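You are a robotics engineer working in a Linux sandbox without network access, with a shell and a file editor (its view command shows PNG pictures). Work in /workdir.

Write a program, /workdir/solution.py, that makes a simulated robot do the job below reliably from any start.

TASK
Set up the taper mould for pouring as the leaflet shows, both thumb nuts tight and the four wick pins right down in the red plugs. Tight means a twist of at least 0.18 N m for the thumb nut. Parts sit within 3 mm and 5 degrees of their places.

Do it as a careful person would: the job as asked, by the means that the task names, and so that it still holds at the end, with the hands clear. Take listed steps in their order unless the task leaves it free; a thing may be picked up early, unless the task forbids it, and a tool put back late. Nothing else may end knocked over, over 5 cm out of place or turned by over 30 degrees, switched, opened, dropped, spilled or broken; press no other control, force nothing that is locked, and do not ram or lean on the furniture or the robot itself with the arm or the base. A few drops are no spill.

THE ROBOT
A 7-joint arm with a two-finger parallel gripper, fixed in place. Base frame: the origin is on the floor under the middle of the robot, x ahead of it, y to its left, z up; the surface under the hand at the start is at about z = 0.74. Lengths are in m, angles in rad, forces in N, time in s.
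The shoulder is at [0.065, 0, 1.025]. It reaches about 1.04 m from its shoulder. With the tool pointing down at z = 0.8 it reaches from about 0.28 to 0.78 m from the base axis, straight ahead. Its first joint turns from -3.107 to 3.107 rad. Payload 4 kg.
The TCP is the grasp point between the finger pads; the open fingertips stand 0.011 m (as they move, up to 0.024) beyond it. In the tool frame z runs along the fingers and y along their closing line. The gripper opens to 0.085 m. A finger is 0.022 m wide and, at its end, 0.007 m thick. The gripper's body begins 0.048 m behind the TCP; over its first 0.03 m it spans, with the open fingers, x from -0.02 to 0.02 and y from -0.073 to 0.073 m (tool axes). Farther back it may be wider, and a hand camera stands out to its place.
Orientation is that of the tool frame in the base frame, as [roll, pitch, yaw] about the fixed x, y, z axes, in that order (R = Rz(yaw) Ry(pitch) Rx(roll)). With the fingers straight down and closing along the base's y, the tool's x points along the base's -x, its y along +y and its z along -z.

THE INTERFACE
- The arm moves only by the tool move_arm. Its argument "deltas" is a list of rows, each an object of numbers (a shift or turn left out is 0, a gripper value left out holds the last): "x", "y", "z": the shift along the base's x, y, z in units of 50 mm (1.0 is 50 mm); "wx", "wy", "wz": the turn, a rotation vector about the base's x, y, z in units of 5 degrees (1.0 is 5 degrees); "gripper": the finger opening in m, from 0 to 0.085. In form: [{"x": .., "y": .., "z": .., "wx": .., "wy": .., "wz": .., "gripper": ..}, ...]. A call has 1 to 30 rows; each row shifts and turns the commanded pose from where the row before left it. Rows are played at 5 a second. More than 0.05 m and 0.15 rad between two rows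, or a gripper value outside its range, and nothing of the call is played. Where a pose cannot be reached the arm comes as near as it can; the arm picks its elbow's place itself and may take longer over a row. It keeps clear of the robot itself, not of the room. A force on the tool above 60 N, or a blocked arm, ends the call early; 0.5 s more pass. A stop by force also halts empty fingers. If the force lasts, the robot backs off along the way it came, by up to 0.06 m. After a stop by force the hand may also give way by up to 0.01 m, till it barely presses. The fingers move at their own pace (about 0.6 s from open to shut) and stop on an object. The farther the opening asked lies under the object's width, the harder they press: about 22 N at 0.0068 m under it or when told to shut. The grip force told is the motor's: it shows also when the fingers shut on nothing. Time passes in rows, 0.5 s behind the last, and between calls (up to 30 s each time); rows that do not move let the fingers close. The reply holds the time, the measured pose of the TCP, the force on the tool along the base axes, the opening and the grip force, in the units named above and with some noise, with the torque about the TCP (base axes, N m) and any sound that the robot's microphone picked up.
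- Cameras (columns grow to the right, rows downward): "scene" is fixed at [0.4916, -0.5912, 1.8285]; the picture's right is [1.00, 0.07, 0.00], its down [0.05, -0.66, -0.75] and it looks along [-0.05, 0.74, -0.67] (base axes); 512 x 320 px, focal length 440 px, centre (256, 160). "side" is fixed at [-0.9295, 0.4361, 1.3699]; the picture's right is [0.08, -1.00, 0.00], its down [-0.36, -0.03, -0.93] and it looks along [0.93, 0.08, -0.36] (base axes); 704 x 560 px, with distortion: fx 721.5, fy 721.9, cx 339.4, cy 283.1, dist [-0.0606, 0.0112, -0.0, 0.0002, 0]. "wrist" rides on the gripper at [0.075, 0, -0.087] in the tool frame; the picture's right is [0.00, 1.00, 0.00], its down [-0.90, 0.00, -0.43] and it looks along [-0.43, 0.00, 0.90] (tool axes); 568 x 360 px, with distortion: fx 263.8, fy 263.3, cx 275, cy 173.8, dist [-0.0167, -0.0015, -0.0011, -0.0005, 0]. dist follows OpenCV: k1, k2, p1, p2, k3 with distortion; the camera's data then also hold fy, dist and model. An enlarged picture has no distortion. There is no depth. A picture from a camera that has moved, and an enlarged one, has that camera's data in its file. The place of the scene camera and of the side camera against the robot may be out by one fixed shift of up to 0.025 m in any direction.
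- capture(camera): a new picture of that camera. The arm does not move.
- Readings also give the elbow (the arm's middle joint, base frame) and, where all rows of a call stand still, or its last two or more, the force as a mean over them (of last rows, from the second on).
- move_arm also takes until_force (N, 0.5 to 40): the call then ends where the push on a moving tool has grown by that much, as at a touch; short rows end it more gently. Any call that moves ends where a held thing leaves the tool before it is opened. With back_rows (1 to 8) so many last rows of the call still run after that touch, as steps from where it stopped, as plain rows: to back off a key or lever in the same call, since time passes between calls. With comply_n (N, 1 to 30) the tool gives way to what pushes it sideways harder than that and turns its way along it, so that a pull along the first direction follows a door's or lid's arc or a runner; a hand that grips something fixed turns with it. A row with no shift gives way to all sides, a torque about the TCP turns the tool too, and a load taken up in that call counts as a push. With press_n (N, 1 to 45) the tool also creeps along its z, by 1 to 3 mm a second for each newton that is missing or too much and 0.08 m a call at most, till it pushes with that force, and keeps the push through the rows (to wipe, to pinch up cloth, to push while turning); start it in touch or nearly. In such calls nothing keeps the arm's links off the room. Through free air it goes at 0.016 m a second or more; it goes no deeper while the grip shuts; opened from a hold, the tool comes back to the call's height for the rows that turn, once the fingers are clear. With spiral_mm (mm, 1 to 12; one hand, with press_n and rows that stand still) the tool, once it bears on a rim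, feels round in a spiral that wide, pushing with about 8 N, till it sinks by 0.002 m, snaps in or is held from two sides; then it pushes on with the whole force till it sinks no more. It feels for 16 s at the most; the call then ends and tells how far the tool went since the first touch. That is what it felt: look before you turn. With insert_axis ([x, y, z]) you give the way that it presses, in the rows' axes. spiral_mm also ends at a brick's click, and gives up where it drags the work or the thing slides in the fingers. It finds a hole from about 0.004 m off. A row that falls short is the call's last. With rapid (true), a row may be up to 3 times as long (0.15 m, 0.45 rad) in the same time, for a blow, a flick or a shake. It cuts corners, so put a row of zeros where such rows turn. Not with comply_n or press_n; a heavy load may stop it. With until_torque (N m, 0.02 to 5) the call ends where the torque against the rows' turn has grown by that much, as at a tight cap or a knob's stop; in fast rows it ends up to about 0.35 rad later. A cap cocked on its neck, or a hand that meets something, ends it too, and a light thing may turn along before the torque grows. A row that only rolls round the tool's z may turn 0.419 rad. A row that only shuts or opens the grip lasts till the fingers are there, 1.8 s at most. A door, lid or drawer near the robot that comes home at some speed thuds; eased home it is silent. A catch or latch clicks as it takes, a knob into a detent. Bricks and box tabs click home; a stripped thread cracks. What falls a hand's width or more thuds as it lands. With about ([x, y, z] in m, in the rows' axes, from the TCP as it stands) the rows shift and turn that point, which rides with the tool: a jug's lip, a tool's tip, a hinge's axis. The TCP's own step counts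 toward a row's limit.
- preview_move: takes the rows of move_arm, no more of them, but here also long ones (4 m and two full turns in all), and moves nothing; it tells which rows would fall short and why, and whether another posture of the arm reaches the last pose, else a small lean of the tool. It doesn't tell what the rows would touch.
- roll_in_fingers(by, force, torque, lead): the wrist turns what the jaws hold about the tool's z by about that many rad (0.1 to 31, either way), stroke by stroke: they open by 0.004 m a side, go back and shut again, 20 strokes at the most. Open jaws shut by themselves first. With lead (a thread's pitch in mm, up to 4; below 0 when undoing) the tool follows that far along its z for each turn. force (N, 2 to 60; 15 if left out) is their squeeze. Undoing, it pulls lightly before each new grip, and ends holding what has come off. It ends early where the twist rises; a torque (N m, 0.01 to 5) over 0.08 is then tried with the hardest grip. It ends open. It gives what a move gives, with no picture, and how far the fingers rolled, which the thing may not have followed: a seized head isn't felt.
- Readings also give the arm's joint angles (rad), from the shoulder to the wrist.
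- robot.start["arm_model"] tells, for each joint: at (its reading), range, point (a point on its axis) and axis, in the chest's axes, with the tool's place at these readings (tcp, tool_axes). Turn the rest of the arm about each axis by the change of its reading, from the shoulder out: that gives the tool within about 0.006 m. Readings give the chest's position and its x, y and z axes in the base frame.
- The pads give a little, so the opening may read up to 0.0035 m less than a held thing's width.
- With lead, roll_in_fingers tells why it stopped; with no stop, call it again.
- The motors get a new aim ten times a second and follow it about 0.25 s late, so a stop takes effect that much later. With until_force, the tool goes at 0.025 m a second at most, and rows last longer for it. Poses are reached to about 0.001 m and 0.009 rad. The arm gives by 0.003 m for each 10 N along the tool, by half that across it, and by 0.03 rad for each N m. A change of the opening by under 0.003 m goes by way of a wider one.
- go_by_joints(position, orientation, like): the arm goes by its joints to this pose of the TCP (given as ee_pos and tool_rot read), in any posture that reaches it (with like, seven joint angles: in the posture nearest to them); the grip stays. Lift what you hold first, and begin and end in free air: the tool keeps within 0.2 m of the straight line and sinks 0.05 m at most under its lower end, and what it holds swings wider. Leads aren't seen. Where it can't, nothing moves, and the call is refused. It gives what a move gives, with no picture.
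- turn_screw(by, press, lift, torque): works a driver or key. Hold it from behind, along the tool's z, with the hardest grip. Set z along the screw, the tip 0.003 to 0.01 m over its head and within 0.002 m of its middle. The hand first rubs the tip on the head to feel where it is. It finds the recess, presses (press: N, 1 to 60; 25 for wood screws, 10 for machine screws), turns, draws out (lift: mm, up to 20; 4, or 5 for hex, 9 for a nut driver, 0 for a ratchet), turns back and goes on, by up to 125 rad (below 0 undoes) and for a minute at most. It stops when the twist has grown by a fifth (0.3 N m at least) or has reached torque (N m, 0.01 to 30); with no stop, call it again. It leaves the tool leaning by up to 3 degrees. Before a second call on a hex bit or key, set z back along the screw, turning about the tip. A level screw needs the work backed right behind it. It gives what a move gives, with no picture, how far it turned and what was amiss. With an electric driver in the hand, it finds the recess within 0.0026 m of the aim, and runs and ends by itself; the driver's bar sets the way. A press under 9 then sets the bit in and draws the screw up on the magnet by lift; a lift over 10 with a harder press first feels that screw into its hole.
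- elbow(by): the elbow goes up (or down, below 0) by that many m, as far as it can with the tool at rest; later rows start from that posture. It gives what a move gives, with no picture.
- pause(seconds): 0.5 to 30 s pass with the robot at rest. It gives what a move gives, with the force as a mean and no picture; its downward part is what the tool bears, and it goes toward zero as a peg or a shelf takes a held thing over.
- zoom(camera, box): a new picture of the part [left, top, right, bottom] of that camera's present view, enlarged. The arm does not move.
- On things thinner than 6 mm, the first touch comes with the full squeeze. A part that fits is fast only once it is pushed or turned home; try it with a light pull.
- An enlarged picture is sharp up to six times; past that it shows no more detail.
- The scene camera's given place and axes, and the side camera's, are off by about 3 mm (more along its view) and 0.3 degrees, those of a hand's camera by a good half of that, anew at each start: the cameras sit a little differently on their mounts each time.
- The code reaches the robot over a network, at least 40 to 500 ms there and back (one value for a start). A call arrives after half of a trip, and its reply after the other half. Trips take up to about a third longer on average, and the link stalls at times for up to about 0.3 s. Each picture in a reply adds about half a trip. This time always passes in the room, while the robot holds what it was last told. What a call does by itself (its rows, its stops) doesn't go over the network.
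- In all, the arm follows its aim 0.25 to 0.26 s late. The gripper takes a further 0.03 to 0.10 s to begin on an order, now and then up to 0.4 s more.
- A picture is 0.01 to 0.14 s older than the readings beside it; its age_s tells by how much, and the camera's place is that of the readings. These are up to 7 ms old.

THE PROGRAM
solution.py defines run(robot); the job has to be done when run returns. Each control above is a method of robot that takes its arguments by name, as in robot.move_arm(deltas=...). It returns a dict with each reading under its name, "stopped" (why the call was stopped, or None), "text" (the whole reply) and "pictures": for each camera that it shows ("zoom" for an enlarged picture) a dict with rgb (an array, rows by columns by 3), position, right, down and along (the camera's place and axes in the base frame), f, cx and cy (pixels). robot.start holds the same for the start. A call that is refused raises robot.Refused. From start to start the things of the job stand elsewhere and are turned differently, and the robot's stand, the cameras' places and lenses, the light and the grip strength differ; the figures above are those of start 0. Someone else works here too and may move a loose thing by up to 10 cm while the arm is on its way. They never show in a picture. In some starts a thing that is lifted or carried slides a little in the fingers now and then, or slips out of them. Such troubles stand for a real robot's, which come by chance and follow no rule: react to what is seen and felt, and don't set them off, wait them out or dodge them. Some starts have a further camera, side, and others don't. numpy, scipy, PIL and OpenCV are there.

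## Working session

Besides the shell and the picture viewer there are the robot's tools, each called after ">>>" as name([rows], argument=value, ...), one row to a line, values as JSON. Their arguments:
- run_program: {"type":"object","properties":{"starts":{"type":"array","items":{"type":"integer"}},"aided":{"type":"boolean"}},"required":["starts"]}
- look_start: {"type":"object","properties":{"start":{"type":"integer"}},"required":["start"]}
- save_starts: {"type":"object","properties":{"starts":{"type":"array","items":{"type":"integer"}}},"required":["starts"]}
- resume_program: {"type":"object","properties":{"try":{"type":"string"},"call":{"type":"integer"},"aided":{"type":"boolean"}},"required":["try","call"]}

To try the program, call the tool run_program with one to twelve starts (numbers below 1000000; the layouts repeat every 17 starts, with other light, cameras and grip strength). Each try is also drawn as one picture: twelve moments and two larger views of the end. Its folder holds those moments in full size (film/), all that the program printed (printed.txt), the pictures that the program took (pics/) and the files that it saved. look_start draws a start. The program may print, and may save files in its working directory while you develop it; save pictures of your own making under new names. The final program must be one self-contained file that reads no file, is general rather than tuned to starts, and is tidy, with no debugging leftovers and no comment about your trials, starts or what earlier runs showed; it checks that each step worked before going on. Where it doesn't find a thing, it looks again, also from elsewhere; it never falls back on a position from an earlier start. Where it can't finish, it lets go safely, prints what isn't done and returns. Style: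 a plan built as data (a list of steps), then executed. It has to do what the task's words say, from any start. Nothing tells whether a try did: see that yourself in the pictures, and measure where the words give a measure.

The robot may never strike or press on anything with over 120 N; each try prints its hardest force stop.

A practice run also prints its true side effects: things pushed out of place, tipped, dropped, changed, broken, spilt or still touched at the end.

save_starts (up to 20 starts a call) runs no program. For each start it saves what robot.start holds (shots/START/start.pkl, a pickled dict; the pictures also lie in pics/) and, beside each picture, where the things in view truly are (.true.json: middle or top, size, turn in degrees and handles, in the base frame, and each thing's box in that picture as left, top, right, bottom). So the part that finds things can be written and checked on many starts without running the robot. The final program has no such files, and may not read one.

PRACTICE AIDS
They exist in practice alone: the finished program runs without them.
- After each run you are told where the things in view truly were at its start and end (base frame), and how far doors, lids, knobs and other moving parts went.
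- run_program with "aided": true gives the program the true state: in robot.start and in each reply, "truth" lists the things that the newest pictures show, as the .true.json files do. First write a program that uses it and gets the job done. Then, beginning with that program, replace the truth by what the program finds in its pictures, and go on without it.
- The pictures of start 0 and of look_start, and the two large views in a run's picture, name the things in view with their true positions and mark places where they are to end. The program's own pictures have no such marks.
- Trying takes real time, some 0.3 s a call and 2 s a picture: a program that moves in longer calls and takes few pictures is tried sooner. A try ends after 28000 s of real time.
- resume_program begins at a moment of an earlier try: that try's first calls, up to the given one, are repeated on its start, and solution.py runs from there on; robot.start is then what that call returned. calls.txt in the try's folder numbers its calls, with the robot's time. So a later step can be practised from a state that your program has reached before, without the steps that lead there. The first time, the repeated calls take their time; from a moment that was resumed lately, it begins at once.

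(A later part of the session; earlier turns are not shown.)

```bash
cd /workdir && for r in 135 138; do grep -B16 "did not close" runs/020_start$r/trace.txt | cut -c1-230; done; grep -B22 "has left" runs/020_start135/trace.txt | cut -c1-230;  grep -B32 "not as it" runs/020_start136/trace.txt | cut -c1-230; grep -A6 "^> drag" runs/020_start138/trace.txt | cut -c1-200
```

```text
     examine pin pics 176 182 c15 cpu12 q0.83 [ 400.0 -300.0  746.0] l87 e2;
> search
> take ('pin', [400.0, -300.0, 746.0], 87) cost 3.4 tilt 3/0 open 21
   #183 t609 move[30]  p [ 405.3 -268.2  923.7] F [ 0.9  0.5 -0.3] w20.9 j3 -0.4 j7 -1.4 
   #184 t610 move[3]  p [ 406.2 -267.2  923.5] F [-0.2  0.0  0.6] w20.9 j3 -0.4 j7 -1.4 
     fit pin pics [186] q0.84 d [-0.3  0.1 -1.2] rot [ 0.2 -0.1 -1.1] foot0.3 err [ 1.9  1.0 -1.7] i18
     fit pin pics [186] q0.81 d [-0.0 -0.2 -0.0] rot [ 0.0 -0.0 -0.0] foot1.3 err [ 1.9  0.9 -0.8] i19
     fit pin pics [186] q0.81 d [ 0.0  0.1 -0.3] rot [ 0.1 -0.0  0.0] foot1.2 err [ 1.9  0.9 -1.0] i20
   #187 t616 move[8] {'until_force': 6} p [ 405.9 -268.0  803.5] F [ 0.1  0.8  0.2] w20.9 j3 -0.3 j7 -1.5 
     fit pin pics [186, 188] q0.85 d [ 0.2  0.1 -1.0] rot [ 0.2 -0.0  0.0] foot0.8 err [ 2.1  1.0 -1.5] i21
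     fit pin pics [186, 188] q0.86 d [-0.1 -0.2 -0.0] rot [-0.0  0.0 -0.0] foot1.5 err [ 2.1  0.8 -0.8] i22
     fit pin pics [188] q0.94 d [ 0.2 -0.2 -0.1] rot [-0.1  0.0  0.0] foot1.1 err [ 2.3  0.6 -1.1] i23
   #189 t619 move[5] {'until_force': 6} p [ 407.4 -266.9  768.0] F [ 0.0  0.4 -0.6] w20.9 j3 -0.3 j7 -1.5 
   #190 t620 move[2] {'until_force': 6} p [ 406.7 -267.5  767.4] F [ 1.0  0.3 -0.5] w20.9 j3 -0.3 j7 -1.5 
   #191 t622 move[2]  p [ 407.3 -267.9  770.3] F [-0.2  0.3  0.4] w0.0 j3 -0.3 j7 -1.5 stopped in row 2: the held thing left the tool; the commanded pose is now the measured one
   #192 t623 move[2]  p [ 407.6 -268.0  770.5] F [-0.5  0.2  2.4] w20.7 j3 -0.3 j7 -1.5 
!! Setback the fingers did not close on the pin
   #110 t322 move[19]  p [497.7 -50.3 954.7] F [ 0.5  0.5  0.2] w85.1 j3 -0.9 j7 0.4 
   #112 t327 move[15]  p [ 301.5   70.1  961.9] F [ 0.2  0.3  0.3] w85.1 j3 -1.2 j7 0.1 
     examine pin pics 107 113 c11 cpu4 q0.97 [ 439.0 -205.0  746.0] l90 e2;
> search
> take ('pin', [439.0, -205.0, 746.0], 90) cost 3.3 tilt 0/0 open 21
   #114 t340 move[29]  p [ 414.8 -182.6  923.3] F [ 0.4  0.4 -0.1] w21.3 j3 -0.7 j7 -0.6 
     fit pin pics [116] q0.79 d [-0.4  0.3 -0.7] rot [-0.2 -0.2  0.8] foot4.7 err [-0.2  0.8  0.3] i6
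     fit pin pics [116] q0.79 d [ 0.1 -0.1 -0.0] rot [-0.0 -0.0 -0.0] foot5.1 err [-0.1  0.7  0.7] i7
     fit pin pics [116] q0.79 d [-0.0  0.0 -0.2] rot [-0.1 -0.1  0.0] foot4.7 err [-0.2  0.7  0.4] i8
   #117 t347 move[8] {'until_force': 6} p [ 414.0 -181.8  801.4] F [ 0.0  0.6 -0.1] w21.3 j3 -0.5 j7 -0.8 
     fit pin pics [116, 118] q0.81 d [-0.1 -0.1 -1.1] rot [-0.4 -0.4 -0.0] foot2.8 err [-0.2  0.7 -0.9] i9
     fit pin pics [116, 118] q0.81 d [ 0.2 -0.2 -0.0] rot [-0.0 -0.0 -0.0] foot3.9 err [ 0.0  0.5  0.2] i10
     fit pin pics [118] q0.85 d [ 0.1 -0.2 -0.1] rot [-0.1 -0.1 -0.0] foot3.4 err [ 0.1  0.3 -0.0] i11
   #119 t350 move[5] {'until_force': 6} p [ 414.5 -182.1  768.2] F [-0.5 -0.9  0.1] w21.3 j3 -0.5 j7 -0.9 
   #120 t352 move[2]  p [ 415.2 -182.4  770.3] F [-0.5  0.8  4.4] w0.0 j3 -0.5 j7 -0.9 
   #121 t354 move[2]  p [ 415.4 -182.4  770.9] F [-0.7 -0.2  1.9] w20.7 j3 -0.5 j7 -0.9 
!! Setback the fingers did not close on the pin
     examine pin pics 66 72 c9 cpu35 q0.64 [ 556.0 -168.0  868.0] l2 e1;
   stock missing [] leaflet True [('head', 4, 1), ('guide', 1, 2), ('plug', 1, 1), ('plug', 3, 1), ('plug', 2, 1), ('plug', 1, 0), ('nut', 2, 0), ('nut', 224, 0), ('tube', 3, 1), ('tube', 4, 0), ('tube', 2, 1), ('tube', 2, 2), ('p
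> search
> take ('nut', [578.0, -6.0, 747.0], 0) cost 11.1 tilt 45/45 open 44
   #73 t227 move[23]  p [530.7  -6.4 988.3] F [ 0.2 -0.8 -0.4] w44.9 j3 -0.7 j7 -0.3 
     fit nut pics [75] q0.95 d [-0.4  0.6 -0.3] rot [-0.1 -0.4 -0.0] foot-1.1 err [ 0.6  1.1 -2.0] i0
     fit nut pics [75] q0.87 d [ 0.0  0.0 -0.0] rot [ 0.0 -0.0  0.0] foot-0.0 err [ 0.7  1.1 -0.9] i1
     fit nut pics [75] q0.93 d [-0.0  0.0 -0.2] rot [ 0.1 -0.2  0.0] foot-0.2 err [ 0.7  1.1 -1.1] i2
   #76 t232 move[17]  p [ 573.8    6.1  927.9] F [ 0.1 -0.5 -0.2] w44.9 j3 -0.2 j7 -2.2 
   #77 t238 move[8] {'until_force': 6} p [ 574.2    6.2  803.5] F [ 0.5  0.1  0.0] w44.9 j3 -0.1 j7 -2.5 
     fit nut pics [75, 78] q0.79 d [ 0.7 -0.1  1.7] rot [ 0.1 -0.1 -0.0] foot1.7 err [ 1.4  1.0  0.8] i3
     fit nut pics [75, 78] q0.71 d [ 0.1 -0.1  0.0] rot [ 0.0 -0.0 -0.0] foot0.0 err [ 1.5  0.9 -0.9] i4
     fit nut pics [78] q0.99 d [ 0.2 -0.1 -0.1] rot [ 0.9  0.0  0.0] foot-0.1 err [ 1.7  0.8 -1.0] i5
   #79 t240 move[5] {'until_force': 6} p [ 574.2    6.8  766.0] F [-0.7 -0.1  0.2] w44.9 j3 -0.1 j7 -2.6 
   #80 t242 move[2]  p [ 574.2    6.7  766.0] F [ 0.1  0.1  1.0] w26.0 j3 -0.1 j7 -2.6 
   #81 t244 move[5] {'until_force': 20} p [ 574.0    6.6  816.6] F [ 1.2  0.7 -0.5] w26.0 j3 -0.1 j7 -2.5 
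> set_down
   #82 t250 move[23]  p [430.0 -27.2 944.5] F [ 0.4  0.0 -0.3] w26.0 j3 -0.7 j7 -1.0 
> look_in_hand
     fit nut pics [83] q0.72 d [ 0.8 -1.5  1.0] rot [-0.2  3.1 -0.2] foot191.1 err [ 1.6  0.3 -1.4] i6
   #84 t252 move[6]  p [428.5 -26.6 945.3] F [-0.4  0.0 -0.6] w26.0 j3 -0.7 j7 -0.9 
   #85 t259 move[20] {'until_force': 5} p [428.5 -26.8 793.8] F [ 0.4  0.1  0.1] w0.1 j3 -0.7 j7 -0.6 stopped in row 17: the held thing left the tool; the commanded pose is now the measured one
!! Setback the nut has left the fingers
   #28 t38 move[8]  p [  339.0   418.7  1137.3] F [-0.3 -0.6 -0.1] w85.3 j3 0.9 j7 -1.5 
   #31 t41 move[8]  p [  233.7   470.8  1140.9] F [ 0.1  0.4  0.0] w85.3 j3 0.8 j7 -1.5 
   #34 t45 move[8]  p [  117.3   502.7  1138.9] F [ 0.7  0.5 -0.2] w85.3 j3 0.2 j7 -1.7 
   #37 t48 move[8]  p [    0.6   498.8  1140.6] F [ 0.1  0.1  0.0] w85.3 j3 -0.3 j7 -1.8 
   #40 t51 move[8]  p [-113.6  472.5 1139.3] F [ 1.3  1.1 -0.1] w85.3 j3 -0.7 j7 -2.0 
   #43 t54 move[8]  p [-217.1  420.9 1137.3] F [ 0.2  0.7 -0.5] w85.3 j3 -1.1 j7 -2.1 
     find base pics 5 45 c0 cpu7 q0.95 [ 357.0  357.0  749.0] l1 e0;
     find leaflet pics 5 45 c1 cpu3 q1.00 [ 604.0  545.0  878.0] l60 e;
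   #46 t74 move[22]  p [  382.7   286.7  1026.4] F [-0.5  0.4 -0.3] w85.3 j3 -1.0 j7 -2.0 
   #48 t79 move[19]  p [ 191.8  345.2  972.1] F [ 0.4 -0.7 -0.8] w85.3 j3 -0.9 j7 -2.5 
   #50 t84 move[22]  p [  348.5   427.8  1021.8] F [ 0.1 -0.1  0.9] w85.3 j3 -1.0 j7 0.2 
   #52 t91 move[27]  p [ 339.8  393.3  924.1] F [ 0.3  0.3  0.0] w85.3 j3 -0.5 j7 -2.3 
   #54 t98 move[30]  p [ 376.0  321.7  924.0] F [ 1.0 -0.4  0.0] w85.3 j3 -1.3 j7 0.5 
   #55 t99 move[3]  p [ 376.0  321.8  924.1] F [-0.2 -0.3  0.1] w85.3 j3 -1.3 j7 0.5 
   calib 5 [ 0.6 -1.3  0.1] [-1.9 -1.4  3.5] q0.99 err [-0.2  0.8  0.3]
     find head pics 5 45 c2 cpu3 q0.98 [ 266.0  804.0  742.0] l0 e2;
     find guide pics 5 45 c3 cpu5 q0.98 [ 701.0  291.0  755.0] l3 e1;
     find plug pics 5 45 c4 cpu6 q0.95 [ 306.0  463.0  746.0] l0 e2; q0.94 [ 129.0  549.0  746.0] l0 e2; q0.93 [   9.0  648.0  747.0] l0 e1; q0.90 [ 143.0  384.0  746.0] l0 e1;
     find nut pics 5 45 c5 cpu3 q0.92 [ 556.0  208.0  747.0] l1 e140; q0.90 [ 541.0  347.0  747.0] l0 e2;
     find tube pics 5 45 c6 cpu5 q0.95 [ 274.0  607.0  793.0] l1 e2; q0.92 [ 104.0  612.0  782.0] l1 e3; q0.91 [  14.0  493.0  783.0] l1 e2; q0.90 [ 354.0  573.0  782.0] l0 e3; q0.16 [ 917.0  311.0  784.0] l0 e621;
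     find pin pics 5 45 c7 cpu4 q1.03 [ 606.0  263.0  867.0] l1 e2; q0.96 [ 702.0  151.0  867.0] l1 e2; q0.95 [ 669.0  188.0  867.0] l1 e2; q0.95 [ 640.0  226.0  868.0] l1 e2; q0.25 [ 234.0  739.0  868.0] l0 e604;
   stock missing [] leaflet True [('head', 2, 0), ('guide', 1, 3), ('plug', 2, 0), ('plug', 2, 0), ('plug', 1, 0), ('plug', 1, 0), ('nut', 140, 1), ('nut', 2, 0), ('tube', 2, 1), ('tube', 3, 1), ('tube', 2, 1), ('tube', 3, 0), ('p
> search
> take ('plug', [306.0, 463.0, 746.0], 0) cost 0.8 tilt 0/0 open 47
   #57 t133 move[16]  p [ 305.6  463.3  924.2] F [ 0.6  0.0 -0.3] w47.3 j3 -1.0 j7 -0.4 
     fit plug pics [59] q0.97 d [-0.2 -1.0  0.3] rot [-0.4 -0.0 -0.0] foot-0.3 err [-0.3  0.1 -1.1] i0
     fit plug pics [59] q0.97 d [-0.0 -0.0 -0.0] rot [-0.0  0.0 -0.0] foot-0.5 err [-0.3  0.1 -1.3] i1
     fit plug pics [59] q0.97 d [ 0.0  0.0  0.2] rot [-0.3 -0.0 -0.0] foot-0.3 err [-0.3  0.1 -1.2] i2
   #60 t140 move[7] {'until_force': 6} p [ 306.0  462.3  811.3] F [ 0.8  0.0  0.0] w47.3 j3 -0.9 j7 -0.5 
     fit plug pics [59, 61] q0.48 d [ 0.0  0.0  0.2] rot [-0.3 -0.0 -0.0] foot-0.3 err [-69.3 -41.9  -1.1] i3
     fit plug pics [59, 61] q0.48 d [-0.0 -0.0 -0.0] rot [-0.0  0.0 -0.0] foot-0.5 err [-69.3 -41.9  -1.3] i4
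     fit plug pics [61] q0.00 d [ 0.0  0.0  0.0] rot [ 0.0  0.0  0.0] foot-0.5 err [-69.3 -41.9  -1.3] i5
!! Setback the plug is not as it was seen
> drag ('pin', [443.0, -247.0, 746.0], 88)
   #77 t200 move[27]  p [ 442.4 -247.7  924.8] F [-0.3 -0.6 -0.1] w0.0 j3 -1.0 j7 -0.5 
   #78 t206 move[17] {'until_force': 3} p [ 444.1 -247.2  776.5] F [ 0.4 -0.3  0.8] w0.0 j3 -0.8 j7 -0.7 stopped in row 17: the force on the tool changed by as much as was asked; the commanded pose no
   #79 t208 move[2]  p [ 444.1 -247.2  776.5] F [-0.2  0.1  1.9] w0.0 j3 -0.8 j7 -0.7 
   #80 t210 move[10] {'until_force': 10} p [ 411.6 -233.3  775.6] F [ 0.4 -0.9  0.3] w0.0 j3 -0.8 j7 -0.7 
   #81 t213 move[4] {'until_force': 20} p [ 412.0 -233.8  816.2] F [ 0.3 -0.9 -0.4] w0.0 j3 -0.9 j7 -0.7 
> study ('pin', [417.0, -237.0, 746.0], 88)
--
> drag ('pin', [426.0, -234.0, 746.0], 88)
   #90 t243 move[23]  p [ 422.3 -164.5  923.3] F [-0.5  0.5  0.7] w0.0 j3 -0.6 j7 -0.4 
   #91 t250 move[17] {'until_force': 3} p [ 422.4 -164.4  769.4] F [-0.4  0.3 -0.1] w0.0 j3 -0.4 j7 -0.5 
   #92 t253 move[10] {'until_force': 10} p [ 435.7 -132.5  769.5] F [ 0.2 -0.4  0.4] w0.0 j3 -0.4 j7 -0.6 
   #93 t255 move[4] {'until_force': 20} p [ 436.0 -132.6  809.3] F [-0.3 -0.9  0.5] w0.0 j3 -0.4 j7 -0.6 
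> study ('pin', [437.0, -208.0, 746.0], 88)
   #94 t262 move[25]  p [ 204.5 -293.8  962.0] F [-0.2  0.0 -0.3] w85.2 j3 -0.2 j7 -0.6 
--
> drag ('pin', [426.0, -234.0, 746.0], 88)
   #102 t293 move[27]  p [ 417.2 -254.9  923.1] F [ 0.2  0.5  0.0] w0.0 j3 -0.6 j7 -0.2 
   #103 t300 move[17] {'until_force': 3} p [ 417.0 -254.0  766.9] F [-0.1 -1.0 -1.1] w0.0 j3 -0.5 j7 -0.4 
   #104 t303 move[10] {'until_force': 10} p [ 429.9 -221.4  766.2] F [ 0.3 -0.3  0.5] w0.0 j3 -0.4 j7 -0.5 
   #105 t305 move[4] {'until_force': 20} p [ 430.8 -221.3  806.8] F [ 0.1  0.2  0.1] w0.0 j3 -0.5 j7 -0.4 
> study ('pin', [437.0, -208.0, 746.0], 88)
   #106 t311 move[25]  p [ 203.5 -294.2  962.1] F [-0.4 -0.4  1.0] w85.1 j3 -0.3 j7 -0.7 
```

```bash
cd /workdir; wc -l src/*.py; cat src/e_arm.py
```

```text
   165 src/a_geometry.py
   109 src/b_parts.py
   238 src/c_vision.py
   253 src/d_finder.py
   211 src/e_arm.py
   240 src/f_planner.py
   236 src/g_scene.py
   599 src/h_job.py
  2051 total
# ---------------------------------------------------------------------------------------------------
# The arm and its hand
# ---------------------------------------------------------------------------------------------------

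SHOULDER = np.array([0.06, 0, 1.025])
MAST = np.array([-0.12, 0])
UPPER_ARM, FOREARM, WRIST = 0.4208, 0.3143, 0.3095
LENS = pose((0.075, 0, -0.087), turn(-25.4 * DEG * Y) @ turn(90 * DEG * Z))
FULL_OPENING, SHUT = 0.085, 1.2 * MM


def fingertip(opening):
    """How far the fingertips stand beyond the TCP."""
    return math.sqrt(0.05715 ** 2 - (opening / 2 - 0.0051) ** 2) - 0.0325


@functools.lru_cache(maxsize=64)
def hand(opening):
    """The solids of the gripper and its camera, in the tool frame."""
    gap, tip = opening / 2 / MM, fingertip(opening) / MM
    solids = [block(20, 43, (-100, -48)), drum(38, (-170, -98)), drum(47, (-350, -170)),
              block((-54, -30), 18, (-121, -81)), block((30, 98), 22, (-128, -81)),
              block((30, 78), 43, (-162, -137)), block(18, max(68, gap + 31), (-100, -60))]
    for side in (-1, 1):
        solids += [block(11, (side * gap, side * (gap + 7)), (tip - 6, tip)),
                   block(11, (side * gap, side * (gap + 14)), (tip - 43, tip - 6)),
                   block(18, (side * gap, side * (gap + 31)), (tip - 62, tip - 41))]
    return solids


@functools.lru_cache(maxsize=64)
def hand_corners(opening):
    return skin(hand(opening), 0.05)


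def pointing(heading, pitch=0.0):
    """The orientation with the fingers down, tipped by `pitch` toward the camera's heading."""
    return turn(heading * Z) @ turn(-pitch * Y) @ np.diag([-1.0, 1, -1])


def bearing(point):
    return math.atan2(point[1] - SHOULDER[1], point[0] - SHOULDER[0])


def in_reach(tool):
    return norm(tool[:3, 3] - WRIST * tool[:3, 2] - SHOULDER) < UPPER_ARM + FOREARM - 0.012


def joints(tool):
    """The joint angles for a pose with the elbow up; None if it is out of easy reach."""
    wrist = tool[:3, 3] - WRIST * tool[:3, 2]
    reach = wrist - SHOULDER
    span = norm(reach)
    if not in_reach(tool) or span < 0.3 or norm(wrist[:2] - MAST) < 0.3:
        return None
    elbow = math.acos((span ** 2 - UPPER_ARM ** 2 - FOREARM ** 2) / (2 * UPPER_ARM * FOREARM))
    shoulder = math.acos(reach[2] / span) - math.asin(FOREARM * math.sin(elbow) / span)
    last = (turn(bearing(wrist) * Z) @ turn((shoulder + elbow) * Y)).T @ tool[:3, :3] @ turn(math.pi * Z)
    bend = math.acos(np.clip(last[2, 2], -1, 1))
    angles = [bearing(wrist), shoulder, 0.0, elbow, -math.atan2(last[1, 2], last[0, 2]), bend,
              -math.atan2(last[2, 1], -last[2, 0])]
    return angles if 0.15 < bend < 1.95 and abs(angles[4]) < 1.5 and abs(angles[6]) < 2.8 else None


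def polar(tool):
    """A pose as bearing, radius, height, spin and tilt. Even steps in these never unwind the wrist."""
    angle = bearing(tool[:3, 3])
    rotation = turn(-angle * Z) @ tool[:3, :3]
    tilt = swing(-Z, rotation[:, 2])
    level = turn(-tilt) @ rotation
    return np.array([angle, norm((tool[:3, 3] - SHOULDER)[:2]), tool[2, 3],
                     math.atan2(level[1, 0], level[0, 0]), tilt[0], tilt[1]])


def from_polar(angle, radius, height, spin, tilt_x, tilt_y):
    around = turn(angle * Z)
    return pose(SHOULDER * (X + Y) + radius * around[:, 0] + height * Z,
                around @ turn([tilt_x, tilt_y, 0]) @ pointing(spin + math.pi))


def sweep(start, end, step=0.04):
    """Poses on an arc round the shoulder."""
    a, b = polar(start), polar(end)
    change = b - a
    length = norm([change[0] * max(a[1], b[1]), change[1], change[2]])
    count = math.ceil(max(length / step, (abs(change[0]) + norm(change[3:])) / 0.13, 1))
    return [from_polar(*(a + change * (k + 1) / count)) for k in range(count)]


def between(start, end, share):
    moved = turned(start, turn_between(start, end) * share, start[:3, 3])
    return shifted(moved, (end[:3, 3] - start[:3, 3]) * share)


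def line(start, end, step=0.04):
    """Poses on a straight line."""
    count = math.ceil(max(norm(end[:3, 3] - start[:3, 3]) / step, norm(turn_between(start, end)) / 0.13, 1))
    return [between(start, end, (k + 1) / count) for k in range(count)]


class Arm:
    """Moves the robot and takes pictures with the hand camera."""

    def __init__(self, robot):
        self.robot = robot
        self.mount = np.eye(4)
        self.note(robot.start)
        start = robot.start["pictures"]["wrist"]
        self.focal, self.centre = start["f"], np.array([start["cx"], start["cy"]])
        self.size = np.array(start["rgb"].shape[1::-1])

    def note(self, reply, aim=None):
        """Keeps a reply's readings; returns whether the call ran to its end.

        Rows count from the commanded pose, which is reckoned halfway between the aim and the reading.
        """
        self.reply, self.width = reply, reply["gripper_width"]
        self.tool = self.aim = pose(reply["ee_pos"], Rotation.from_euler("xyz", reply["tool_rot"]).as_matrix())
        if aim is not None and not reply["stopped"] and self.near(aim, 2.5 * MM):
            self.aim = between(aim, self.tool, 0.5)
        return not reply["stopped"]

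    def follow(self, poses, opening=None, **options):
        """Moves through some poses; tells if it came to their end."""
        while poses:
            poses = line(self.aim, poses[0], 0.048) + poses[1:]
            part, poses, rows = poses[:29], poses[29:], []
            for start, end in zip([self.aim] + part, part):
                values = [*(end[:3, 3] - start[:3, 3]) / 0.05, *turn_between(start, end) / (5 * DEG)]
                rows.append(dict(zip(("x", "y", "z", "wx", "wy", "wz"), map(float, values))))
            if opening is not None:
                rows[0]["gripper"] = float(opening)
            ran = self.note(self.robot.move_arm(deltas=rows + [{}], **options), part[-1])
            if not ran or not self.near(part[-1], 0.015):
                return False
        return True

    def go(self, tool, step=0.04, **options):
        return self.follow(line(self.tool, tool, step), **options)

    def shift(self, vector, step=0.04, **options):
        return self.go(shifted(self.tool, vector), step, **options)

    def miss(self, tool, points=((0, 0, 0),)):
        """How far some points that ride with the tool are from where a pose would have them."""
        return carry(tool, points) - carry(self.tool, points)

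    def near(self, tool, tolerance):
        return norm(self.miss(tool, np.eye(3) * 0.05), axis=1).max() < tolerance

    def settle(self, tool, tolerance, points=((0, 0, 0),)):
        """Corrects the pose, all but its height, till the points are within a tolerance."""
        for _ in range(4):
            if norm(self.miss(tool, points)[:, :2], axis=1).max() < tolerance:
                break
            self.go(shifted(tool, (self.tool[2, 3] - tool[2, 3]) * Z), 0.01, until_force=6)

    def grip(self, opening):
        self.note(self.robot.move_arm(deltas=[{"gripper": float(opening)}, {}]), self.aim)

    def feel_in(self):
        """Presses down and feels round for the way in."""
        self.note(self.robot.move_arm(deltas=[{}] * 5, press_n=12, spiral_mm=2.5, insert_axis=[0, 0, -1]))

    def roll(self, turns, twist):
        """Screws a nut on by so many turns or till it takes a twist; tells if it took that."""
        made, tight = 0, False
        for _ in range(6):
            if made < turns - 0.1 and not tight:
                angle = min(31, 2 * math.pi * (turns - made))
                self.note(self.robot.roll_in_fingers(by=angle, force=15, torque=twist, lead=PITCH / MM))
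                made += abs(self.reply["fingers rolled"]) / (2 * math.pi)
                tight = "torque asked for" in (self.reply["stopped"] or "")
        return tight

    def tangled(self):
        angles = self.reply["joint angles"]
        return abs(angles[2]) > 0.6 or abs(wrap(angles[0] - bearing(self.tool[:3, 3]))) > 0.8 or abs(angles[6]) > 2.6

    def untangle(self):
        """In free air, points the tool down and brings the elbow over the line from the shoulder to the wrist."""
        angles = self.reply["joint angles"]
        angle, radius, height, *_ = polar(self.tool)
        tools = [from_polar(angle, out, height, spin, 0, 0) for out in (radius, 0.45) for spin in both(1.2, 2.2)]
        for tool in sorted(filter(joints, tools), key=lambda tool: abs(joints(tool)[6] - angles[6])):
            orientation = Rotation.from_matrix(tool[:3, :3]).as_euler("xyz")
            try:
                self.note(self.robot.go_by_joints(position=tool[:3, 3].tolist(), orientation=orientation.tolist(),
                                                  like=joints(tool)))
                return
            except self.robot.Refused:
                continue

    def picture(self, box):
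        """A picture of a part of the camera's view, given in shares of its width and height."""
        pixels = [float(edge) for edge in np.multiply(box, np.tile(self.size, 2))]
        view = View(self.robot.zoom(camera="wrist", box=pixels)["pictures"]["zoom"])
        view.camera = view.camera @ self.mount
        view.screens = [(self.tool, hand(self.width + 2 * MM))]
        return view

    def picture_of(self, points, margin=0.15):
        """A picture enlarged on some points, as far as the camera sees them."""
        local = carry(inverse(self.tool @ LENS), points)
        shares = np.clip((self.centre + self.focal * local[:, :2] / np.maximum(local[:, 2:], 0.01)) / self.size, 0, 1)
        low, high = shares.min(0), shares.max(0)
        half = np.clip((0.5 + margin) * (high - low).max(), 1 / 12, 0.499)
        middle = np.clip((low + high) / 2, half + 1e-4, 1 - half - 1e-4)
        return self.picture([*(middle - half), *(middle + half)])
```

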